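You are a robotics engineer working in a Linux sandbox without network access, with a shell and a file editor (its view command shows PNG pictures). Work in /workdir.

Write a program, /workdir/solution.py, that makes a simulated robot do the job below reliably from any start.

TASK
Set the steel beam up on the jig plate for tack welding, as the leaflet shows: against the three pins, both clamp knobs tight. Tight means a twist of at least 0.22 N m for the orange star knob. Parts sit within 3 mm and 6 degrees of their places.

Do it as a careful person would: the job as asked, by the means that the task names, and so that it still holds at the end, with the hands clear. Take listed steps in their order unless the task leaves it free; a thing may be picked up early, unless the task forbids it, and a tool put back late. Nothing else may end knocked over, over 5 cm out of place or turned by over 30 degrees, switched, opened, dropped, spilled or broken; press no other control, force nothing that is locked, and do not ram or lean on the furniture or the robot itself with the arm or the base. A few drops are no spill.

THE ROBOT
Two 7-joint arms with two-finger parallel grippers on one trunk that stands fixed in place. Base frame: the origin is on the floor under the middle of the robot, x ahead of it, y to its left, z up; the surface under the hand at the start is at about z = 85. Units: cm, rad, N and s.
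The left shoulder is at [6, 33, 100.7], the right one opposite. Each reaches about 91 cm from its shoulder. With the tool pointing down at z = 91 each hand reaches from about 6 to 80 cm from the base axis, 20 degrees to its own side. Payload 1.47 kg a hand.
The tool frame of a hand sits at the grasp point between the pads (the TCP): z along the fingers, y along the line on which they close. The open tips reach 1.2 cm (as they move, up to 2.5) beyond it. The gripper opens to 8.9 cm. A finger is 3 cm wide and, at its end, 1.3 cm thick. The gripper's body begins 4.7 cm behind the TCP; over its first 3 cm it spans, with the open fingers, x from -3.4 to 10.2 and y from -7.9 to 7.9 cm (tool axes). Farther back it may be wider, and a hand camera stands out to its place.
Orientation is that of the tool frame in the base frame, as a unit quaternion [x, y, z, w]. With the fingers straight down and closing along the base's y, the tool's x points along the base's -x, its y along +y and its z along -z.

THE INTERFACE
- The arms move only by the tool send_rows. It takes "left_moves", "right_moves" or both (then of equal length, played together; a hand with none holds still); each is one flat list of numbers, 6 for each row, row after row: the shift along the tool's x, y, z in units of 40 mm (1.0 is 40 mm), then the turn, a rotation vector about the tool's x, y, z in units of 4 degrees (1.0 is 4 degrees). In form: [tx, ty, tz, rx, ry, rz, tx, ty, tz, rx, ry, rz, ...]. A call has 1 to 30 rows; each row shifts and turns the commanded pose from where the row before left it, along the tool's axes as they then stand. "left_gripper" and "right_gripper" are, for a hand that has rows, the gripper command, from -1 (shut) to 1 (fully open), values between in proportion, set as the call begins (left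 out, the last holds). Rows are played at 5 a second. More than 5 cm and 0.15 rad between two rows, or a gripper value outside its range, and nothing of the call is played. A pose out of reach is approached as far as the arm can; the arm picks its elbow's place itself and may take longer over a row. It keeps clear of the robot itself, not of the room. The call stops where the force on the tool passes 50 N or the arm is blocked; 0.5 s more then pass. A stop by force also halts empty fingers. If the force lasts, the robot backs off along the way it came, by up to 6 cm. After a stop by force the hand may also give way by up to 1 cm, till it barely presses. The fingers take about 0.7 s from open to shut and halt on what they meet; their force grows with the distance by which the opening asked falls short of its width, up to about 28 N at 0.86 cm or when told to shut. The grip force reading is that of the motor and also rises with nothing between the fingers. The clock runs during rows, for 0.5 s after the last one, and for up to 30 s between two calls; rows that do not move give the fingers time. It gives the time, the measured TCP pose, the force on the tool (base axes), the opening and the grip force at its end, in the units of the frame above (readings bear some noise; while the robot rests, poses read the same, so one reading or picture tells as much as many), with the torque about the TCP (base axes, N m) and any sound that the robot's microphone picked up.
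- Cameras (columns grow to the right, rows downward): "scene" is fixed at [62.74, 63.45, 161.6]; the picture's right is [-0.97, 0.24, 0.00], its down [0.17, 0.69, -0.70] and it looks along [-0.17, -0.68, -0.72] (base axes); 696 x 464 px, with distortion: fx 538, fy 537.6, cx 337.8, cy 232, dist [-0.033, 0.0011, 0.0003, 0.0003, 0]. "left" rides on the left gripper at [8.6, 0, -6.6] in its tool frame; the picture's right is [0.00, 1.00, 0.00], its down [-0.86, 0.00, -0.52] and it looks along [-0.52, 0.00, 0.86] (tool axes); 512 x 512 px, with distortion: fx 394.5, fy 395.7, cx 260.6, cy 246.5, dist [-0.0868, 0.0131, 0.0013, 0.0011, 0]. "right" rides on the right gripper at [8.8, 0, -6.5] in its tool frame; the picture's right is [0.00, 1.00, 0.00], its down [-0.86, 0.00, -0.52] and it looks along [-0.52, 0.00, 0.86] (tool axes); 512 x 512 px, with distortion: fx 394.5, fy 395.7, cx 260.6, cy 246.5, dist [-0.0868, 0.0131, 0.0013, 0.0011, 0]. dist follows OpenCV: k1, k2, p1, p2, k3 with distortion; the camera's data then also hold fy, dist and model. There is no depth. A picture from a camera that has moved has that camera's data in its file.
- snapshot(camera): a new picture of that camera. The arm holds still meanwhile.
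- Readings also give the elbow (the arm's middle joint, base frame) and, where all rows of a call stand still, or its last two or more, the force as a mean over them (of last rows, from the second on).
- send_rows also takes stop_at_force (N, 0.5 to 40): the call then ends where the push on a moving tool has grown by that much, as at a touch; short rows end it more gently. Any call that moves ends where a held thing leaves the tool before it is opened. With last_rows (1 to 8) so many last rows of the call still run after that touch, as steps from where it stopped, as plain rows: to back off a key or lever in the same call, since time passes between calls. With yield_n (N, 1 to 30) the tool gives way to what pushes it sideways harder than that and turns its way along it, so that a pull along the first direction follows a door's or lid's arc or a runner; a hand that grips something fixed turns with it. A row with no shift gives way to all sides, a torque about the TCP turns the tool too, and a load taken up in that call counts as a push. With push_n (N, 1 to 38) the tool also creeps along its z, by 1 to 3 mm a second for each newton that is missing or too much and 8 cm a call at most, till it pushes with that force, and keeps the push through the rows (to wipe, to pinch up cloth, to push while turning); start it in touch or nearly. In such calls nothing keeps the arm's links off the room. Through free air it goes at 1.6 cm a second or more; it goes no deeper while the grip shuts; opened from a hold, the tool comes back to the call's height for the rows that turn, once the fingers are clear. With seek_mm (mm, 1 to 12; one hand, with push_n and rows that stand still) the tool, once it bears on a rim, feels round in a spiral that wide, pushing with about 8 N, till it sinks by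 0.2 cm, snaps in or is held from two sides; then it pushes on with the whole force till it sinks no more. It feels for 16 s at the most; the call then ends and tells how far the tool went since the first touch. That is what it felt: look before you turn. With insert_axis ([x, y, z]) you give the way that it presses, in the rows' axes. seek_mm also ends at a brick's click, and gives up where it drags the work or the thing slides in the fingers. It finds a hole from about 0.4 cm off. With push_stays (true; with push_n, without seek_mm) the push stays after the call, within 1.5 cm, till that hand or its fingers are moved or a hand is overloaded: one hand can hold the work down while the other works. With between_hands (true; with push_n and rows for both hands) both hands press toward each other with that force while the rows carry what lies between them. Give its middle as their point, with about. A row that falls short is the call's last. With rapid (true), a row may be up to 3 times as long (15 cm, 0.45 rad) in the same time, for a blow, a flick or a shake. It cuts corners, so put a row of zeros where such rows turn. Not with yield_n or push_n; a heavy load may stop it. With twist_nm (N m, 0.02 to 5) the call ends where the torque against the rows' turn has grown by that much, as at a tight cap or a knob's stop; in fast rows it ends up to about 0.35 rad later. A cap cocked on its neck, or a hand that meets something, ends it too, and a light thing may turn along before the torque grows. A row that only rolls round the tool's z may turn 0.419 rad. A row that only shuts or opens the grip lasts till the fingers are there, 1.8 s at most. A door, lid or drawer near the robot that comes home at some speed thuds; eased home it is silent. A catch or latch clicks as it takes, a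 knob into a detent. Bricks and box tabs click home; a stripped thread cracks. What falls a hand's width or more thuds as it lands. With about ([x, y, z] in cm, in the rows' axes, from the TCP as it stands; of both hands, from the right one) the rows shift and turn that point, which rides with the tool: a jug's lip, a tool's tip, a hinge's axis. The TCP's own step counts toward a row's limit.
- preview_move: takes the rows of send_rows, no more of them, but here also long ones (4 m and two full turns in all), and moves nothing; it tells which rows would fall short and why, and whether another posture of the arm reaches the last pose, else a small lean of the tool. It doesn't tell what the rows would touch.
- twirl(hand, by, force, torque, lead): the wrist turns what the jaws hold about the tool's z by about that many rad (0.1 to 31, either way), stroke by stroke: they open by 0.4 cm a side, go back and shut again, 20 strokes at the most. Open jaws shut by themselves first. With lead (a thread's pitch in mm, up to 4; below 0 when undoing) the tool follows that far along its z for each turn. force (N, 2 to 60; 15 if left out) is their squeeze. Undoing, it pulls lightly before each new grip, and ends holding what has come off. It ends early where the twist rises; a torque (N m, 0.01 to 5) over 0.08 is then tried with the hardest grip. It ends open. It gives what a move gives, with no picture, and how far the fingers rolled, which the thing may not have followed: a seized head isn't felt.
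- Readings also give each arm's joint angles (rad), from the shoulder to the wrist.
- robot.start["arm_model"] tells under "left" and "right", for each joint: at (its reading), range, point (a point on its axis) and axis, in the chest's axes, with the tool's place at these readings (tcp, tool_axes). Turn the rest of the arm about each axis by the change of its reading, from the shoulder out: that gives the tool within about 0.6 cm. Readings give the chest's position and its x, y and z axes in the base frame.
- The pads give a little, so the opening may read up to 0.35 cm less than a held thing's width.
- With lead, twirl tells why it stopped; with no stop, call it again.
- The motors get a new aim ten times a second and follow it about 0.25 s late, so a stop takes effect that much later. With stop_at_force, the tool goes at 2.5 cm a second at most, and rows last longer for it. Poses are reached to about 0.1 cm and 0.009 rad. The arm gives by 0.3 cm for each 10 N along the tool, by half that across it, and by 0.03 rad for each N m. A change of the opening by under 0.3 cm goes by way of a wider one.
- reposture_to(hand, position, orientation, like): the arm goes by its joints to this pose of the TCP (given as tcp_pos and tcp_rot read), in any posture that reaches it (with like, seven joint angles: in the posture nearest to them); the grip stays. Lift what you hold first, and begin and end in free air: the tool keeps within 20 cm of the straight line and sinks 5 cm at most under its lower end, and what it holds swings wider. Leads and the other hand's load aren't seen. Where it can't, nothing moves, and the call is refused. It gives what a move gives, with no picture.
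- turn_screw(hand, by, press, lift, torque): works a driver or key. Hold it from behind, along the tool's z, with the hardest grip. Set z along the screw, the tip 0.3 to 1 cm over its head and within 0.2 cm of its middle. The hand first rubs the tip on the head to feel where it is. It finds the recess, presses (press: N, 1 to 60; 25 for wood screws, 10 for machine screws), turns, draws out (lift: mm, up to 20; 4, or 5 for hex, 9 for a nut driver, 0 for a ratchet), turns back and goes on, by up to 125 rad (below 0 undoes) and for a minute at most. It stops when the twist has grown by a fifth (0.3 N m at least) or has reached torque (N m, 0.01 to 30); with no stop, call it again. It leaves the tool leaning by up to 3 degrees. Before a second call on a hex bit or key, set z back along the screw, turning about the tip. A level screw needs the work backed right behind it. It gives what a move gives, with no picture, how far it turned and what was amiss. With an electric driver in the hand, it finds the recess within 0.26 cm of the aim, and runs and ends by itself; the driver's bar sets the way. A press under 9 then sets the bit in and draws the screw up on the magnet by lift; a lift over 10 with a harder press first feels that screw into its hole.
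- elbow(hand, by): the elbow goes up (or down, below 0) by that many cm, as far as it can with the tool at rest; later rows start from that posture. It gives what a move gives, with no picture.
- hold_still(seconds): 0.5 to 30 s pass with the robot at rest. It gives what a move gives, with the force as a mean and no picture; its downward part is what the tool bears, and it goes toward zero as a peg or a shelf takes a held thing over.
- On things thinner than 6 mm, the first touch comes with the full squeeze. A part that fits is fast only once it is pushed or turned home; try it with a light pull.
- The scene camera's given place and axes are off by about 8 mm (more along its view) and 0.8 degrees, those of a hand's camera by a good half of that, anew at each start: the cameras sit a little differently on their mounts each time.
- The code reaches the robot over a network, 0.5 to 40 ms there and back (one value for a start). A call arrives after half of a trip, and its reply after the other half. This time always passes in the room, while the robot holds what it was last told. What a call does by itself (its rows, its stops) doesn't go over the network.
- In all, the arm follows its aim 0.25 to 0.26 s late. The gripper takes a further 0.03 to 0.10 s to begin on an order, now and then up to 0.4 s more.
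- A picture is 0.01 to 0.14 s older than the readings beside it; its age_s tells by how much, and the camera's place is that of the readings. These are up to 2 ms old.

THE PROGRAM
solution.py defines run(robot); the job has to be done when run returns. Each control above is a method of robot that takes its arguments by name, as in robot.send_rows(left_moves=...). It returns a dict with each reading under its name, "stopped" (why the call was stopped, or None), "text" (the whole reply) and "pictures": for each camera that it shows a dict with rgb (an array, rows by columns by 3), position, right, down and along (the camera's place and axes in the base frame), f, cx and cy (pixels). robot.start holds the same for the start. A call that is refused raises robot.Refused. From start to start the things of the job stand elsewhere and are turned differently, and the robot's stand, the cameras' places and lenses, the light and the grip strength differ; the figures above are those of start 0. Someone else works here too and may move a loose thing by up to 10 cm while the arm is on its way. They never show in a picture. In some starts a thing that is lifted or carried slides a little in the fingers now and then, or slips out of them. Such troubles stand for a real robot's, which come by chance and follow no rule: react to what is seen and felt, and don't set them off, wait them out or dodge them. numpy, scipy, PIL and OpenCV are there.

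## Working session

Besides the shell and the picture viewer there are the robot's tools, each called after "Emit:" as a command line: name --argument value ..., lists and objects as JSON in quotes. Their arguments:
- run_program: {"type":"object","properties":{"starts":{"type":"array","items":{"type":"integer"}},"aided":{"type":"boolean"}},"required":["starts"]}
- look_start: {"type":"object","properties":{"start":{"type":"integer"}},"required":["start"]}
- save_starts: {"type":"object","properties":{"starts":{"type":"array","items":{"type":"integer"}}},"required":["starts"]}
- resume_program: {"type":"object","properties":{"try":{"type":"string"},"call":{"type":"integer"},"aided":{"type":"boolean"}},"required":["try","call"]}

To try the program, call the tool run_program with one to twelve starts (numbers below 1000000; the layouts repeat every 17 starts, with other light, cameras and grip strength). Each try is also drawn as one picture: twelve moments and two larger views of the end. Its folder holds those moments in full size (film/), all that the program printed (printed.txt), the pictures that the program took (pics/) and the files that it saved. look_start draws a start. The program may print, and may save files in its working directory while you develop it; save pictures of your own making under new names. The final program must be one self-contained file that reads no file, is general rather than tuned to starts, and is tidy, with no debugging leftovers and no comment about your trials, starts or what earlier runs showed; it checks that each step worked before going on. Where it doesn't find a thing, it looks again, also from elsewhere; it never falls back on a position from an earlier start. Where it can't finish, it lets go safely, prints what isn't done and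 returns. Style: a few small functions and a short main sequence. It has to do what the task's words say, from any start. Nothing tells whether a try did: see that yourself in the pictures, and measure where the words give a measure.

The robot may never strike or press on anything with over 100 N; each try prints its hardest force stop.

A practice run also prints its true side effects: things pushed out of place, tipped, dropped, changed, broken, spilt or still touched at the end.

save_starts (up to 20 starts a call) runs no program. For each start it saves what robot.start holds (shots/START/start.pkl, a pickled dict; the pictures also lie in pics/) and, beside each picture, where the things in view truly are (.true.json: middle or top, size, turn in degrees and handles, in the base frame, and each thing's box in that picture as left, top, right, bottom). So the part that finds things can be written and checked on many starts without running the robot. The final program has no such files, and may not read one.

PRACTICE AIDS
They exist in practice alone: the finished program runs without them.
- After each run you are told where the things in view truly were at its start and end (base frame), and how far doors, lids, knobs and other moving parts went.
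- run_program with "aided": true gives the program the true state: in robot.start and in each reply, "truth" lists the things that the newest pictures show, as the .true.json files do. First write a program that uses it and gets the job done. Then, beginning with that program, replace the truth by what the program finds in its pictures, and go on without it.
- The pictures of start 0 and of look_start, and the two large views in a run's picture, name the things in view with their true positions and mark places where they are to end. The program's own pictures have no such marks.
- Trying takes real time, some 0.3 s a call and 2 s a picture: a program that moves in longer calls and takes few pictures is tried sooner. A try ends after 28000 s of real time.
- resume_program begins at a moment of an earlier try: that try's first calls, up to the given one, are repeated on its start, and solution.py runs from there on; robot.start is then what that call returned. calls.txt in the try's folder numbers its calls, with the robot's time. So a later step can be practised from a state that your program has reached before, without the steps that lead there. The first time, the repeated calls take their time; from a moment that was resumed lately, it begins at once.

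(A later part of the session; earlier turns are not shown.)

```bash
    far = line_beside(board, field, np.arange(16, 30, 0.1), beside)
    top = grid((-70, 70), (near, 60), (-4, 0))
    leaflet = np.vstack([rectangle((-50, 50), (far + 0.4 * z, far + 20), z) for z in (0, 28)])
    bench.scenery = [Thing(slab_shape("bench top", top), board), Thing(slab_shape("leaflet", leaflet), board)]


def in_holders(bench, board, views):
    """The parts that seem to sit in the holders of a board at this pose, with their scores."""
    found = []
    for shape, holder in ((shape, holder) for shape in bench.missing() for holder in HOLDERS[shape]):
        part = Thing(shape, board @ holder)
        align([part], views, [bench.plate], RESTING)
        found.append((agreement([part], views, [bench.plate]), part))
    return found


def adopt_from_holders(bench, views):
    for score, part in in_holders(bench, bench.board.pose, views):
        if score > SURE and part.shape in bench.missing() and all(gap(part, p) > -0.15 for p in bench.parts):
            note('found', part.shape.name, carry(inv(bench.board.pose), part.pose[:3, 3]), heading(inv(bench.board.pose) @ part.pose), score)  #dbg
            bench.parts.append(part)


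def likeliest(bench, shape, views, centre):
    """The pose, lying or standing, in which a part fits the unexplained edges round a point best; with its score."""
    relief, cell = bench.relief(), 0.3 if shape.radius < 4 else 0.4
    level = bench.board.pose[2, 3] - BOARD_THICKNESS
    field = EdgeField(views, centre, 16 + shape.radius, level + np.arange(0.1, 11, cell), cell, bench.things, relief)
    found = [(0.0, None)]
    for _, pose in field.search(shape, all_tilts(shape), 30):
        part = Thing(shape, pose)
        align([part], views, bench.things, LOOSE, reaches=(6, 4, 3, 2, 2))
        depths = relief.depths(part.cloud)
        if depths.max() > -1.2 and np.mean(depths < 0.3) > 0.6:
            found.append((bench.score([part], views), part))
    return max(found, key=lambda f: f[0])


def settle(bench, part):
    """Takes the small errors of a fit out: of a part that stands upright, or that lies on something."""
    pose = part.pose
    if not part.shape.folds:
        pose = pose @ turn(z=np.degrees(np.arctan2(pose[2, 1], pose[2, 0])))
    if np.radians(angle(pose[:3, 2], UP)) * part.shape.radius < 0.18:
        pose = about(part.centre, turn(*np.degrees(np.cross(pose[:3, 2], UP)))) @ pose
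    sunk = bench.relief(part).depths(carry(pose, part.shape.cloud)).max()
    part.pose = raised(pose, sunk) if abs(sunk) < 0.2 else pose


def examine(bench, part):
    """Looks at a loose part from two sides and fits its pose; tells whether it is there."""
    views = bench.views_of(part.centre, 17 + part.shape.radius, (110, 250))
    for capture in (12, 0):
        align([part], views, bench.things, LOOSE, capture=capture)
    score = bench.score([part], views)
    settle(bench, part)
    note('examine', part.shape.name, part.centre, 'tilt', angle(part.pose[:3, 2], UP), score)  #dbg
    show(views[-1], bench.things)  #dbg
    return score > SURE


def adopt_from_anywhere(bench, views, centre):
    for shape in bench.missing():
        while shape in bench.missing():
            score, part = likeliest(bench, shape, views, centre)
            note('likeliest', shape.name, score, part and part.centre)  #dbg
            if score < SURE:
                break
            bench.parts.append(part)
            if not examine(bench, part):
                bench.parts.remove(part)
                break


def search_bench(bench, near):
    """Looks for the missing parts round a point, and then square by square over all of the bench within reach."""
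    top = bench.scenery[0]
    edge = top.shape.corners[:, 1].min()
    squares = carry(top.pose, grid(np.arange(-60, 30, 20), edge + np.array([10, 28]), [1]))
    squares = sorted((s for s in squares if norm(s - bench.left.shoulder) < 95), key=lambda s: norm(s - near))
    for centre in [np.r_[near[:2], top.pose[2, 3] + 1]] + squares:
        if bench.missing():
            adopt_from_anywhere(bench, bench.views_of(centre, 30, (60, 140, 220, 300)), centre)
    if bench.missing():
        raise Trouble("not to be seen: " + ", ".join(shape.name for shape in bench.missing()))


def survey(bench):
    """Finds the plate, the board and the parts."""
    bench.plate, bench.board, bench.parts, bench.left.mount[:] = None, None, [], np.eye(4)
    bench.park(bench.right)
    bench.plate, of_plate = find_big(bench, PLATE, BENCH_HEIGHT + PLATE_THICKNESS, 27)
    calibrate(bench, of_plate)
    feel_plate(bench)
    of_plate += bench.views_of(bench.plate.pose[:3, 3], 42)
    calibrate(bench, of_plate)
    bench.board, of_board = find_big(bench, BOARD, bench.plate.pose[2, 3] - PLATE_THICKNESS + BOARD_THICKNESS, 37)
    align([bench.board], of_board, [], RESTING, capture=6)
    bench.board.pose = max(bench.board.pose @ BOARD.symmetries,
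                           key=lambda pose: sum(score for score, _ in in_holders(bench, pose, of_board)))
    find_scenery(bench, of_plate + of_board)
    adopt_from_holders(bench, of_board)
    adopt_from_anywhere(bench, of_board, bench.board.centre)
    search_bench(bench, carry(bench.scenery[1].pose, (-24, 8, 0)))


def follow(bench, group, views, spread, capture):
    """Fits the place of things that go together to some views, unless that fits badly; tells whether it fits."""
    before = [thing.pose for thing in group]
    align(group, views, bench.things, spread, capture=capture)
    score = bench.score(group, views)
    note('follow', group[0].shape.name, group[0].pose[:3, 3] - before[0][:3, 3], heading(inv(before[0]) @ group[0].pose), score)  #dbg
    if score < SURE:
        for thing, pose in zip(group, before):
            thing.pose = pose
    return score >= SURE


def relocate(bench, base, riders, distance):
    """Finds the plate or the board anew, with the parts on it, and gives the views of it."""
    start, offsets = base.pose, [inv(base.pose) @ rider.pose for rider in riders]
    for farther in (0, 12):
        views = bench.views_of(start[:3, 3], distance + farther, (110, 250))
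        field = EdgeField(views, start[:3, 3], 34, [start[2, 3]], 0.25)
        for _, pose in [(1, start)] + field.search(base.shape, count=6):
            base.pose = min(pose @ BOARD.symmetries, key=lambda p: angle(p[:3, 0], start[:3, 0]))
            align([base], views, [], RESTING, reaches=(6, 4, 3, 2, 2))
            for rider, offset in zip(riders, offsets):
                rider.pose = base.pose @ offset
            note('relocate', base.shape.name, base.pose[:3, 3], heading(base.pose), bench.score([base], views))  #dbg
            if bench.score([base], views) > 0.6:
                return views
    for thing, offset in zip([base, *riders], [np.eye(4), *offsets]):
        thing.pose = start @ offset
    raise Trouble(f"the {base.shape.name} is not to be seen")


def relocate_jig(bench):
    views = relocate(bench, bench.plate, bench.fitted(*HOLDERS), 27)
    if bench.fitted(WIDE):
        follow(bench, bench.fitted(WIDE, WEB, GUSSET), views, RESTING, 24)


def relocate_board(bench):
    """Finds the board anew, forgets the parts that have gone from it, and looks into its empty holders."""
    riders = [p for p in bench.loose() if abs(carry(inv(bench.board.pose), p.centre)[:2]).max() < 16]
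    views = relocate(bench, bench.board, riders, 37)
    for part in riders:
        if not follow(bench, [part], views, RESTING, 0):
            bench.parts.remove(part)
    adopt_from_holders(bench, views)
EOF
cat > src/f_grasps.py <<'EOF'
# ---------------------------------------------------------------- how to get a part into the hand

PLAY = 1.2  # how much wider than a part the fingers open


@dataclass
class Hold:
    """The width between the pads and the pose of the tool in the part's frame."""
    width: float
    tool: np.ndarray
    cost: float = 0.0
    final: bool = False  # whether the part can be set into the jig like this


@dataclass
class Handling:
    """How a kind of part is held, laid down and set in."""
    width: float
    yaws: tuple
    pinches: list  # from above, each as a cost, a point between the pads and the fingertips' least height
    pitches: tuple
    others: list  # from any side, each as a width, the axis along which the fingers close and a point
    rests: list  # the tilts in which it lies still
    entry: float  # how far above its seat it first meets something
    over: float = 0.0  # from how far above its seat it must come straight down
    short: float = 0.0  # how far above its seat the fingers must let go
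    sways: tuple = (0,)  # how far it can lean in its holder


def pinches_along(axis, width, xs=(0,), ys=(0,), zs=(0,)):
    return [(width, axis, point) for point in grid(xs, ys, zs)]


PITCHES = (0, 7, 14, 20, 26, 32, -7, -14, -20)
UPRIGHT = np.eye(4)
HANDLING = {
    PIN: Handling(2.46, (0,), [(0, 0, 0, 1.8, 0.6)], PITCHES,
                  pinches_along("y", 2.46, zs=[1.5]) + pinches_along("z", 4.4, ys=(-0.5, 0.5), zs=[0.8]),
                  [UPRIGHT, turn(y=90)], entry=1.4),
    POST: Handling(2.3, (0,), [(0, 0, 0, 1.2, 0.3), (1, 0, 0, 1.4, 0.9)], PITCHES,
                   pinches_along("y", 2.3, zs=[1.0]) + pinches_along("z", 4.15, ys=(-0.5, 0.5), zs=[0.68]),
                   [UPRIGHT, turn(y=90)], entry=1.4),
    WIDE: Handling(5.6, (0,), [(abs(x), x, 0, 0.3, 0.06) for x in (0, -1.5, 1.5)], (0,),
                   pinches_along("y", 5.6, (-3, 0, 3), zs=[0.3]) + pinches_along("z", 0.6, (-3, 0, 3), [1.5], [0.3]),
                   [UPRIGHT], entry=0.3),
    WEB: Handling(0.6, (0,), [(abs(x), x, 0, 3.5, 1.8) for x in (0, -1.5, 1.5)], (0, 14, -14),
                  pinches_along("z", 5.45, (-2.85, 2.85), zs=[2.22]) + pinches_along("z", 4.95, zs=[2.47])
                  + pinches_along("y", 0.6, (-3, 0, 3), zs=(1.2, 3.3)),
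                  [turn(x=90), turn(x=-90)], entry=0.5, sways=(0, 5, -5, 9, -9, 12, -12)),
    GUSSET: Handling(0.6, (90,), [(0, 0, 0, 3.9, 3.3)], PITCHES,
                     pinches_along("y", 5.4, zs=[0.5]) + pinches_along("z", 4.4, zs=[2.2])
                     + pinches_along("x", 0.6, zs=[3.3]) + pinches_along("x", 0.6, ys=(-1.4, 1.4), zs=[1.2]),
                     [turn(y=90), turn(y=-90)], entry=2.3, over=5.8, short=1.35),
    STRAP: Handling(2.16, (90, -90), [(0, 0, -0.9, 0.5, -0.5), (1, 0, -0.9, 0.5, 0.1), (1.5, 0, 0.6, 0.5, -0.5)], PITCHES,
                    pinches_along("x", 2.16, ys=(-4.8, -0.9), zs=[0.5]) + pinches_along("z", 1.0, ys=(-4.8, -0.9), zs=[0.5]),
                    [turn(x=8.3), turn(x=180), turn(y=90), turn(y=-90)], entry=1.6),
    KNOB: Handling(3.35, (0,), [(0, 0, 0, 2.0, 0.7)], (0,),
                   pinches_along("y", 3.35, zs=[1.9]) + pinches_along("x", 3.45, zs=[1.9]),
                   [UPRIGHT, turn(x=53)], entry=0.7),
    NARROW: Handling(2.78, (0,), [(abs(x), x, 0, 0.3, -0.5) for x in (0, -1.5, 1.5)] + [(1, 0, 0, 0.3, 0.06)], (0, 7, -7),
                     pinches_along("y", 2.78, (-4, 0, 4), zs=[0.3]) + pinches_along("z", 0.6, (-4, 0, 4), zs=[0.3]),
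                     [UPRIGHT], entry=0.5),
}


@functools.cache
def holds_for(shape):
    """All the ways in which the hand can hold a kind of part."""
    handling, holds = HANDLING[shape], []
    for (cost, *point, low), yaw, pitch in itertools.product(handling.pinches, handling.yaws, handling.pitches):
        a = np.radians(pitch)
        depth = (point[2] - low - 1.55 * abs(np.sin(a))) / np.cos(a) - tip_depth(handling.width)
        holds.append(Hold(handling.width, shift(*point) @ turn(z=yaw) @ DOWN @ turn(y=pitch) @ shift(z=depth), cost, True))
    closing = {"x": turn(z=90), "y": UPRIGHT, "z": turn(x=90)}
    for (width, axis, point), pitch, side, (cost, past) in itertools.product(
            handling.others, range(0, 360, 10), (0, 180), ((1, 0.9), (1.5, 0.24), (3, -0.12))):
        tool = shift(*point) @ closing[axis] @ turn(y=pitch) @ turn(z=side) @ shift(z=past - tip_depth(width))
        if depth_outside(carry(inv(tool), shape.cloud), open_hand(width).solids).min() > 0.3:
            holds.append(Hold(width, tool, cost + 0.2 * norm(point - shape.centre)))
    return holds


@functools.cache
def open_hand(width):
    """The hand, opened for a part of some width, and as far forward as its fingers come when they shut."""
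    return Thing(hand_shape(width + PLAY), shift(z=tip_depth(width) - tip_depth(width + PLAY)))


def stances(arm, relief, shape, pose, holds, rise):
    """What it costs an arm to hold a part at a pose and to lift it, for each way round and each hold."""
    tools = pose @ shape.symmetries[:, None] @ np.array([hold.tool for hold in holds])
    lean, roll = np.degrees(np.arccos(-tools[..., 2, 2].clip(-1, 1))), arm.roll(tools)
    spare = np.minimum(arm.spare_reach(tools), arm.spare_reach(raised(tools, rise)))
    costs = (lean / 20 + 4 * abs(tools[..., 2, 1]) + 0.5 * (2 - spare).clip(0) + (abs(roll - 180) - 130).clip(0) / 30
             + abs(roll - arm.roll(arm.pose)) / 400 + [hold.cost for hold in holds])
    costs[(lean > 65) | (abs(tools[..., 2, 1]) > 0.6) | (spare < 0.4) | (abs(roll - 180) > 169 - lean / 2)] = np.inf
    for i, j in np.argwhere(costs < np.inf):
        hand = open_hand(holds[j].width)
        if relief.depths(carry(tools[i, j], hand.corners)).max() > 0:
            costs[i, j] = np.inf
        else:
            cloud = carry(tools[i, j], hand.cloud)
            costs[i, j] += np.inf if relief.depths(cloud).max() > 0 else 1.5 * (relief.depths(cloud, 0.6).max() > 0)
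    return costs


def best_way_round(arm, relief, shape, pose, hold, rise):
    """The pose, turned as the shape's symmetry allows, at which the arm has the hold best; with its cost."""
    costs = stances(arm, relief, shape, pose, [hold], rise)[:, 0]
    return costs.min(), pose @ shape.symmetries[costs.argmin()]


def free_spots(bench, relief, shape, rests, count):
    """Poses in which a part can lie on the board with room round it; a small part keeps off the holders' holes."""
    board, spots = bench.board.pose, []
    holes = Relief(Thing(s, board @ holder) for s in (PIN, POST, WEB, GUSSET) for holder in HOLDERS[s] if shape.radius < 4)
    for _ in range(100 * count):
        pose = shift(*bench.dice.uniform(-14, 14, 2)) @ turn(z=15 * bench.dice.integers(24)) @ rests[len(spots) % len(rests)]
        corners = carry(pose, shape.corners)
        pose = board @ raised(pose, -corners[:, 2].min())
        if (abs(corners[:, :2]) < (17, 15.5) - 2 * np.sign(8 - shape.radius).clip(0)).all():
            cloud = carry(pose, shape.cloud)
            if max(relief.depths(cloud, 0.8).max(), holes.depths(cloud).max()) < 0.05:
                spots.append(pose)
        if len(spots) == count:
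            break
    return spots


@dataclass
class Handover:
    """The left hand's hold, and the poses of the part at which it can take it from the right, the best first."""
    hold: Hold
    poses: np.ndarray


@functools.cache
def poses_in_the_air():
    poses = np.tile(np.eye(4), (4000, 1, 1))
    poses[:, :3, :3] = Rotation.random(len(poses), 0).as_matrix()
    return poses


def meetings(bench, shape, holds):
    """Poses of a part over the board at which the two hands can have these holds on it, with the least cost."""
    poses = shift(*carry(bench.board.pose, (-2, -4, 19))) @ poses_in_the_air() @ shift(*-shape.centre)
    costs = 0
    for arm, hold in zip(bench.arms, holds):
        tools = poses @ hold.tool
        awry = np.degrees(np.arccos(tools[:, :3, 2] @ unit(np.array([0.3, -0.6 * arm.outward, -0.75]))))
        swing = abs(arm.roll(tools) - 180)
        costs = costs + (awry / 40) ** 2 + (swing / 120) ** 2 + 100 * ((awry > 65) | (swing > 130) | (arm.spare_reach(tools) < 2))
    order = np.argsort(costs)[:6]
    return costs[order[0]], poses[order]


def best_handover(bench, shape, giving, takings):
    """The cheapest handover from a hold of the right hand to one of some holds of the left, with its cost."""
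    best, giver = (np.inf, None), open_hand(giving.width)
    for (cost, hold), symmetry in itertools.product(takings, shape.symmetries):
        taking, taker = Hold(hold.width, symmetry @ hold.tool), open_hand(hold.width)
        if cost < best[0] and angle(taking.tool[:3, 2], giving.tool[:3, 2]) > 60:
            room = gap(Thing(giver.shape, giving.tool @ giver.pose), Thing(taker.shape, taking.tool @ taker.pose))
            if room > 0.4:
                effort, poses = meetings(bench, shape, (taking, giving))
                if effort < 100:
                    best = min(best, (cost + effort + 2 * max(0, 1.2 - room), Handover(taking, poses)), key=lambda b: b[0])
    return best


def plan_move(bench, part, seat):
    """The first move on the cheapest way to a hold of the left hand in which a part can be set on its seat.

    Gives the arm, its hold, the part's pose as it is taken, and what follows: nothing, a handover, or a spot to lay it on.
    """
    shape, handling, holds, relief = part.shape, HANDLING[part.shape], holds_for(part.shape), bench.relief(part)
    doubt = bench.failures * bench.dice.random((2, len(holds)))

    def table(poses, rise):
        return np.array([[stances(a, relief, shape, p, holds, rise).min(0) for a in bench.arms] for p in poses]) + doubt

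    sways = handling.sways if part.pose[2, 2] > 0.999 else (0,)
    starts = [part.pose @ about((0, 0, 0.2), turn(x=sway)) for sway in sways]
    now = table(starts, 1.7) + np.abs(sways)[:, None, None] / 6
    onward = table([raised(seat, handling.short)], handling.entry - handling.short + 0.3)[0]
    onward[1] = onward[0, [not hold.final for hold in holds]] = np.inf
    then = np.full(onward.shape, None)
    if (now + onward).min() == np.inf:
        spots = free_spots(bench, relief, shape, handling.rests, 100)
        there = table(spots, 1) if spots else now[:1] + np.inf
        if shape.folds in (1, 2):
            takings = sorted(((c + 6, h) for c, h in zip(onward[0], holds) if c < np.inf), key=lambda t: t[0])[:10]
            for i in np.flatnonzero(np.minimum(now.min(0), there.min(0))[1] < 7):
                onward[1, i], then[1, i] = best_handover(bench, shape, holds[i], takings)
        for _ in range(3):
            via = there + (there + onward).min((1, 2), keepdims=True) + 3
            for i, j in np.argwhere(via.min(0) < onward):
                onward[i, j], then[i, j] = via[:, i, j].min(), spots[via[:, i, j].argmin()]
    start, i, j = np.unravel_index((now + onward).argmin(), now.shape)
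    if (now + onward).min() == np.inf:
        raise Trouble(f"there is no way to get hold of the {shape.name}")
    taken = best_way_round(bench.arms[i], relief, shape, starts[start], holds[j], 1.7)[1]
    note('plan', shape.name, bench.arms[i].side, (now + onward).min(), 'width', holds[j].width, 'final' * holds[j].final, bench.arms[i].split(taken @ holds[j].tool), type(then[i, j]).__name__)  #dbg
    return bench.arms[i], holds[j], taken, then[i, j]
EOF
rm src/f_handling.py; mv src/f_plate.py src/h_plate.py; mv src/g_job.py src/i_job.py
cat > src/g_handling.py <<'EOF'
# ---------------------------------------------------------------- taking, passing on and laying down

IN_HAND = np.array([0.3, 0.03, 0.3, 0.003, 0.05, 0.005])


def clear_of(part, tool, width, height):
    """The pose, drawn upward along the pads till the fingertips are that high above a part."""
    way = unit(UP - tool[2, 1] * tool[:3, 1])
    tips = carry(tool, open_hand(width).corners)[:, 2].min()
    return moved(tool, way * (part.corners[:, 2].max() + height - tips) / way[2])


def close_on(arm, part, hold, tool):
    """Moves the open fingers over a part and shuts them."""
    touched = arm.go(tool, 0.6, stop_at_force=8)
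    if touched and norm((arm.pose - tool)[:3, 3]) > 0.4:
        raise Trouble(f"the fingers met something beside the {part.shape.name}")
    for _ in range(2):
        if not touched and norm((arm.pose - tool)[:3, 3]) > 0.12:
            arm.play([tool])
    off = inv(tool) @ arm.pose
    arm.set_opening(0)
    note('gripped', off[:3, 3], arm.opening, arm.force, bool(touched))  #dbg
    if abs(arm.opening - hold.width) > 0.4:
        raise Trouble(f"the fingers did not close on the {part.shape.name}")
    arm.load, arm.hold = part, Hold(hold.width, hold.tool @ shift(off[0, 3], 0, off[2, 3]))


def grasp(bench, arm, part, hold, taken):
    """Grips a part; the left hand takes a last look at it first."""
    tool = inv(part.pose) @ taken @ hold.tool
    bench.travel(arm, clear_of(part, part.pose @ tool, hold.width, 3), hold.width + PLAY)
    if arm is bench.left:
        view, before = arm.look(), part.centre
        align([part], [view], bench.things, RESTING, capture=14)
        note('take', part.shape.name, part.centre - before, bench.score([part], [view]))  #dbg
        show(view, bench.things)  #dbg
        if bench.score([part], [view]) < 0.4:
            raise Trouble(f"the {part.shape.name} is not where it was")
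        if norm(part.centre - before) > 0.2:
            arm.go(clear_of(part, part.pose @ tool, hold.width, 1.5), 2)
    close_on(arm, part, hold, part.pose @ tool)


def take(bench, arm, part, hold, taken):
    """Grips a part and draws it out of its holder, or up from where it lies."""
    grasp(bench, arm, part, hold, taken)
    if arm.slide(2 * (taken[:3, 2] if taken[2, 2] > 0.95 else UP), 0.5, stop_at_force=25):
        raise Trouble(f"the {part.shape.name} does not come free")


def let_go(arm):
    """Opens the fingers and lifts them off the part."""
    part, arm.load = arm.load, None
    arm.set_opening(arm.hold.width + PLAY)
    arm.go(clear_of(part, arm.pose, arm.hold.width, 1.5), 1.5)


def check_load(bench, arm, view):
    """Measures how the part sits in the fingers, in case it has slid."""
    part, pads = arm.load, arm.pose @ shift(z=1.5)
    others = [t for t in bench.things if t is not part]

    def fitted(x=0, z=0, pitch=0):
        seen = Thing(part.shape, pads @ shift(x, 0, z) @ turn(y=pitch) @ inv(pads) @ part.pose)
        align([seen], [view], others, IN_HAND, frame=pads, capture=6)
        return agreement([seen], [view], others) - 0.1 * bool(x or z or pitch), seen

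    score, seen = fitted()
    if score < 0.55:
        score, seen = max((fitted(*slip) for slip in grid((-0.5, 0, 0.5), (0, 0.5, 1), (-16, -8, 0, 8, 16))), key=lambda f: f[0])
    change = norm(view.project(seen.corners) - view.project(part.corners), axis=1)[view.shows(part.corners)].mean()
    note('load', (inv(arm.pose) @ (seen.pose - part.pose))[:3, 3], np.degrees(rotvec(inv(arm.pose) @ seen.pose @ arm.hold.tool)), 'px', change, bench.score([part], [view]), score)  #dbg
    show(view, bench.things)  #dbg
    if change > 4 and score > 0.35:
        part.pose, arm.hold = seen.pose, Hold(arm.hold.width, inv(seen.pose) @ arm.pose)


def lower(arm, pose, beyond=0.5):
    """Lowers the load till it bears on something; tells how far above a pose that is."""
    stopped = arm.slide((pose[2, 3] - arm.load.pose[2, 3] - beyond) * UP, 0.2, stop_at_force=7)
    note('lower', arm.load.pose[:3, 3] - pose[:3, 3], arm.force, bool(stopped))  #dbg
    return arm.load.pose[2, 3] - pose[2, 3]


def lay_down(bench, arm, spot):
    """Lays the load on a spot, gently."""
    part = arm.load
    spot = best_way_round(arm, bench.relief(part), part.shape, spot, arm.hold, 1)[1]
    note('lay down', carry(inv(bench.board.pose), spot[:3, 3]), arm.split(spot @ arm.hold.tool))  #dbg
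    bench.travel(arm, raised(spot, 2) @ arm.hold.tool)
    if arm is bench.left:
        check_load(bench, arm, arm.look())
    arm.go(raised(spot, 1) @ arm.hold.tool, 1)
    lower(arm, spot, 1.0)
    let_go(arm)
    part.pose = shift(*(part.pose - spot)[:2, 3]) @ spot


def put_away(bench, arm):
    """Lays the load anywhere on the board, as flat as the hold allows."""
    shape, relief = arm.load.shape, bench.relief(arm.load)
    for rests in (HANDLING[shape].rests, [shift(*-arm.load.pose[:3, 3]) @ arm.load.pose]):
        spots = free_spots(bench, relief, shape, rests, 60)
        costs = [best_way_round(arm, relief, shape, spot, arm.hold, 1)[0] for spot in spots]
        if min(costs, default=np.inf) < np.inf:
            return lay_down(bench, arm, spots[np.argmin(costs)])
    arm.slide(-15 * UP, 0.5, stop_at_force=7)
    return let_go(arm)


def can_get_to(arm, goal):
    """Asks the robot whether the arm can make its way to a pose."""
    poses = arm.way(arm.pose, goal, 4)
    rows = rows_through(arm.pose, poses)
    reply = arm.robot.preview_move(**{arm.side + "_moves": np.ravel(rows[:30]).tolist()})
    note('preview', arm.side, len(rows), reply["text"][:300])  #dbg
    return True


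def hand_over(bench, handover):
    """The right hand holds its load out over the board, and the left takes it."""
    left, right = bench.arms
    part, hold = right.load, handover.hold
    bench.travel(right, handover.poses[0] @ right.hold.tool)
    note('handover', right.split(right.pose), left.split(part.pose @ hold.tool))  #dbg
    bench.travel(left, part.pose @ hold.tool @ shift(z=-9), hold.width + PLAY)
    show(left.look(), bench.things)  #dbg
    left.go(part.pose @ hold.tool @ shift(z=-5), 2)
    close_on(left, part, hold, part.pose @ hold.tool)
    right.load = None
    right.set_opening(right.hold.width + PLAY)
    right.go(right.pose @ shift(z=-12), 2)
    bench.park(right)


def fetch(bench, part, seat):
    """Gets a part into the left hand, held so that it can be set on its seat."""
    for _ in range(5):
        arm, hold, taken, then = plan_move(bench, part, seat)
        if arm is bench.right:
            bench.park(bench.left)
        take(bench, arm, part, hold, taken)
        if then is None:
            return
        if isinstance(then, Handover):
            return hand_over(bench, then)
        lay_down(bench, arm, then)
        if arm is bench.right:
            bench.park(arm)
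        if not examine(bench, part):
            break
    raise Trouble(f"the {part.shape.name} does not lie as it should")
EOF
cat > src/i_job.py <<'EOF'
# ---------------------------------------------------------------- setting the parts in

STEPS = ([(PIN, PLATE, shift(*at)) for at in PIN_HOLES]
         + [(WIDE, PLATE, BEAM), (WEB, WIDE, shift(z=0.6))]
         + [(GUSSET, WEB, shift(x)) for x in (-NOTCH, NOTCH)]
         + [(POST, PLATE, shift(*at)) for at in POST_HOLES]
         + [(STRAP, PLATE, shift(*at, 2.0)) for at in STUDS]
         + [(KNOB, PLATE, shift(*at, 3.0)) for at in STUDS]
         + [(NARROW, WEB, shift(z=4.5))])
OFF_THE_PINS = np.array([0.4, -0.4, 0])
TIGHT = 0.35


def follow_jig(bench, view):
    """Corrects the places of the plate and of the beam on it from a new view."""
    if not follow(bench, [bench.plate] + bench.fitted(PIN, POST, STRAP, KNOB), [view], RESTING * 0.1, 0):
        raise Trouble("the jig plate is not where it was")
    beam = bench.fitted(WIDE, WEB, GUSSET)
    if beam and not follow(bench, beam, [view], RESTING * 0.1, 0):
        follow(bench, beam, [view], RESTING, 40)


def line_up(arm, pose):
    """Comes down on a pose in short steps, each of which takes out what the arm's friction left over."""
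    for height in (0.85, 0.55, 0.3, 0.2, 0.15):
        tool = arm.within_reach(raised(pose, height) @ arm.hold.tool)
        arm.play(arm.way(arm.pose, tool, 1.0) if arm.pose[2, 3] - tool[2, 3] > 1 else [tool])
        if height < 0.6 and norm((arm.load.pose - pose)[:2, 3]) < 0.06:
            break
    note('lined up', arm.load.pose[:3, 3] - pose[:3, 3], np.degrees(rotvec(arm.load.pose @ inv(pose))))  #dbg


def bring(bench, support, place):
    """Carries the load over its place on a support, and lines it up just short of going in."""
    arm = bench.left
    handling = HANDLING[arm.load.shape]
    bench.travel(arm, raised(support.pose @ place, max(handling.entry + 1.3, handling.over)) @ arm.hold.tool)
    view = arm.look()
    follow_jig(bench, view)
    check_load(bench, arm, view)
    line_up(arm, raised(support.pose @ place, handling.entry))


def goes_in(arm, seat, on_beam):
    """Lowers the load into its seat, pushing and feeling round for the way in if need be."""
    short = HANDLING[arm.load.shape].short
    goal = raised(seat, short + 0.5 * bool(short))
    for seek in ({}, {"seek_mm": 2}) if on_beam else ({"seek_mm": 4},) * 2:
        if lower(arm, goal) < 0.2:
            return True
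        arm.play([arm.pose] * (3 if seek else 8), push_n=10, insert_axis=(-arm.pose[2, :3]).tolist(), **seek)
        note('seek', seek, arm.load.pose[:3, 3] - seat[:3, 3], arm.force)  #dbg
    return lower(arm, goal) < 0.2


def insert(bench, support, place):
    arm = bench.left
    for _ in range(2):
        bring(bench, support, place)
        if goes_in(arm, support.pose @ place, support is not bench.plate):
            return
        arm.go(raised(arm.pose, HANDLING[arm.load.shape].entry + 0.5), 0.5)
    raise Trouble(f"the {arm.load.shape.name} does not go in")


def slide_to_pins(bench):
    """Slides the beam, by the held part, against the two side pins and then against the end pin."""
    arm, plate = bench.left, bench.plate.pose
    arm.slide(0.1 * UP)
    for direction in ((0, 1, 0), (-1, 0, 0)):
        way = plate[:3, :3] @ direction
        left_to_go = ((plate @ BEAM)[:3, 3] - arm.load.pose[:3, 3]) @ way
        stopped = arm.slide(way * (max(left_to_go, 0) + 0.5), 0.1, stop_at_force=10)
        note('slide', (inv(plate) @ arm.load.pose)[:3, 3], arm.force, bool(stopped))  #dbg


def beam_offset(bench):
    return mismatch(WIDE, bench.fitted(WIDE)[0].pose, bench.plate.pose @ BEAM)


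def square_beam(bench):
    """Sees that the beam lies against the three pins, and sets it back there by its web if it does not."""
    arm, beam = bench.left, bench.fitted(WIDE, WEB, GUSSET)
    for _ in range(3):
        relocate_jig(bench)
        note('beam offset', beam_offset(bench))  #dbg
        if beam_offset(bench) < 0.18:
            return
        web = bench.fitted(WEB)[0]
        hold = holds_for(WEB)[0]
        grasp(bench, arm, web, hold, best_way_round(arm, bench.relief(web), WEB, web.pose, hold, 0)[1])
        squared = min(bench.plate.pose @ shift(*OFF_THE_PINS) @ BEAM @ WEB.symmetries, key=lambda p: norm(p - web.pose))
        arm.go(raised(squared, web.pose[2, 3] - squared[2, 3]) @ arm.hold.tool, 0.3, stop_at_force=20)
        slide_to_pins(bench)
        let_go(arm)
        for part in beam:
            local = inv(beam[0].pose) @ part.pose if part is not web else shift(z=0.6)
            part.next_pose = squared @ local
    raise Trouble("the beam does not lie against the pins")


def tighten(bench):
    """Runs the held knob down its stud till the wrist feels it tight."""
    arm = bench.left
    for _ in range(5):
        reply = arm.read(bench.robot.twirl(hand=arm.side, by=31, force=25, torque=TIGHT, lead=1.25))
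        note('twirl', reply['text'][reply['text'].find('fingers rolled'):].replace('\n', ' | '), arm.pose[:3, 3])  #dbg
        if "torque asked for" in (reply["stopped"] or ""):
            return
    let_go(arm)
    raise Trouble("the star knob does not get tight")


def sits(bench, part, support, place):
    """Checks in a new picture that a part sits in its place."""
    view = bench.left.look()
    follow_jig(bench, view)
    seat = support.pose @ place
    part.pose = seat
    if part.shape is KNOB:
        part.pose = max((seat @ turn(z=a) for a in range(0, 60, 5)), key=lambda p: bench.score([Thing(KNOB, p)], [view]))
    align([part], [view], bench.things, LOOSE * 0.2)
    off, score = inv(seat) @ part.pose, bench.score([part], [view])
    note('confirm', part.shape.name, off[:3, 3], np.degrees(rotvec(off)), score)  #dbg
    show(view, bench.things)  #dbg
    part.fitted = score > 0.4 and norm(off[:3, 3]) < 0.3 and angle(off[:3, 2], UP) < 6
    if part.fitted and part.shape is not KNOB:
        part.pose = seat
    return part.fitted


def set_in(bench, part, support, place):
    """Sets the held part into its place on a support."""
    arm, shape = bench.left, part.shape
    seat = best_way_round(arm, bench.relief(part), shape, raised(support.pose @ place, HANDLING[shape].short), arm.hold, 0.6)[1]
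    place = inv(support.pose) @ raised(seat, -HANDLING[shape].short)
    if shape in (WIDE, KNOB):
        bring(bench, support, shift(*OFF_THE_PINS * (shape is WIDE)) @ place)
        lower(arm, support.pose @ place)
    else:
        insert(bench, support, place)
    if shape in (WIDE, WEB):
        slide_to_pins(bench)
    if shape is KNOB:
        tighten(bench)
    let_go(arm)
    if not sits(bench, part, support, place):
        raise Trouble(f"the {shape.name} does not sit in its place")


def recover(bench, part):
    """Frees the hands, and finds the jig, the board and the part that gave trouble anew."""
    for arm in bench.arms:
        if arm.load and arm.opening > 0.25:
            put_away(bench, arm)
        arm.load = None
        arm.set_opening(min(arm.opening + PLAY, 8.9))
    if part in bench.loose():
        bench.parts.remove(part)
    bench.park(bench.right)
    relocate_jig(bench)
    relocate_board(bench)
    search_bench(bench, part.centre)


def fit(bench, shape, support_shape, place):
    """Does one step of the leaflet, trying again after trouble."""
    support = bench.plate if support_shape is PLATE else bench.fitted(support_shape)[0]
    for bench.failures in range(6):
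        loose = [p for p in bench.loose() if p.shape is shape]
        part = min(loose, key=lambda p: norm(p.centre - bench.plate.centre))
        try:
            fetch(bench, part, support.pose @ place)
            return set_in(bench, part, support, place)
        except Trouble as trouble:
            print(f"Trying again: {trouble}.")
            recover(bench, part)
    raise Trouble(f"the {shape.name} could not be set in")


def run(robot):
    bench = Bench(robot)
    survey(bench)
    draw_plate_near(bench)
    for step in STEPS:
        fit(bench, *step)
EOF
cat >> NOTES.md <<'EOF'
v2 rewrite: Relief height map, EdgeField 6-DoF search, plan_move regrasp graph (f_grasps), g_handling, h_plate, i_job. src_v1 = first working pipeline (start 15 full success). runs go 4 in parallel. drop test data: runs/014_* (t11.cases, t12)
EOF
```

```text
(no output)
```

```bash
cd /workdir/dev; ls -la . src; wc -l src/*.py
```

```text
.:
total 152
drwxr-xr-x 4 agent agent 4096 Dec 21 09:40 .
drwxr-xr-x 7 agent agent 4096 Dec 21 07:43 ..
-rw-r--r-- 1 agent agent 2637 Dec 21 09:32 base.py
-rw-r--r-- 1 agent agent 1085 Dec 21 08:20 build.py
-rw-r--r-- 1 agent agent 2421 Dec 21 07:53 cal0.py
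-rw-r--r-- 1 agent agent  256 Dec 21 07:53 cal15.npy
-rw-r--r-- 1 agent agent  256 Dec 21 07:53 cal15b.npy
-rw-r--r-- 1 agent agent 3993 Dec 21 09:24 devtail.py
-rw-r--r-- 1 agent agent 2569 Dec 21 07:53 geo.py
-rwxr-xr-x 1 agent agent  358 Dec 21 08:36 lg
-rw-r--r-- 1 agent agent 1024 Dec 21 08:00 m1.py
-rw-r--r-- 1 agent agent  470 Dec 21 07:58 m2.py
-rw-r--r-- 1 agent agent 1030 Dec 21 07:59 m3.py
-rw-r--r-- 1 agent agent  518 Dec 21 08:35 sheet.py
drwxr-xr-x 2 agent agent 4096 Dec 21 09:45 src
drwxr-xr-x 2 agent agent 4096 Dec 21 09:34 src_v1
-rw-r--r-- 1 agent agent 1070 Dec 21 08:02 t1.py
-rw-r--r-- 1 agent agent 1317 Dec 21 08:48 t10.py
-rw-r--r-- 1 agent agent 1169 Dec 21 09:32 t11.py
-rw-r--r-- 1 agent agent 1735 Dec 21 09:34 t12.py
-rw-r--r-- 1 agent agent  580 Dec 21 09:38 t13.py
-rw-r--r-- 1 agent agent  527 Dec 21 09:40 t14.py
-rw-r--r-- 1 agent agent 1044 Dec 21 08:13 t2.py
-rw-r--r-- 1 agent agent 1583 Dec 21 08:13 t3.py
-rw-r--r-- 1 agent agent  752 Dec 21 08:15 t4.py
-rw-r--r-- 1 agent agent 1374 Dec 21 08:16 t5.py
-rw-r--r-- 1 agent agent 1660 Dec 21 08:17 t6.py
-rw-r--r-- 1 agent agent  572 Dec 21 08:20 t7.py
-rw-r--r-- 1 agent agent  695 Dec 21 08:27 t8.py
-rw-r--r-- 1 agent agent 1682 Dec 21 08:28 t9.py
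-rw-r--r-- 1 agent agent 3012 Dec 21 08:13 w15.pkl
-rw-r--r-- 1 agent agent  860 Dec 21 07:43 x1.py
-rw-r--r-- 1 agent agent 1162 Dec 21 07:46 x2.py
-rw-r--r-- 1 agent agent 1283 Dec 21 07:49 x3.py
-rw-r--r-- 1 agent agent 1818 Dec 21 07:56 x4.py
-rw-r--r-- 1 agent agent 2920 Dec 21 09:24 x5.py
-rw-r--r-- 1 agent agent 2562 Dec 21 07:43 xlib.py

src:
total 100
drwxr-xr-x 2 agent agent  4096 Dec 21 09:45 .
drwxr-xr-x 4 agent agent  4096 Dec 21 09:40 ..
-rw-r--r-- 1 agent agent  3073 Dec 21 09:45 a_geometry.py
-rw-r--r-- 1 agent agent  9792 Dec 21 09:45 b_shapes.py
-rw-r--r-- 1 agent agent 13216 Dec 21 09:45 c_vision.py
-rw-r--r-- 1 agent agent  5814 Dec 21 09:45 d_arm.py
-rw-r--r-- 1 agent agent 15578 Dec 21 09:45 e_bench.py
-rw-r--r-- 1 agent agent 11397 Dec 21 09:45 f_grasps.py
-rw-r--r-- 1 agent agent  6926 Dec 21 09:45 g_handling.py
-rw-r--r-- 1 agent agent  5082 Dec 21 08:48 h_plate.py
-rw-r--r-- 1 agent agent  7926 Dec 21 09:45 i_job.py
  108 src/a_geometry.py
  214 src/b_shapes.py
  248 src/c_vision.py
  134 src/d_arm.py
  307 src/e_bench.py
  204 src/f_grasps.py
  153 src/g_handling.py
   97 src/h_plate.py
  186 src/i_job.py
 1651 total
```

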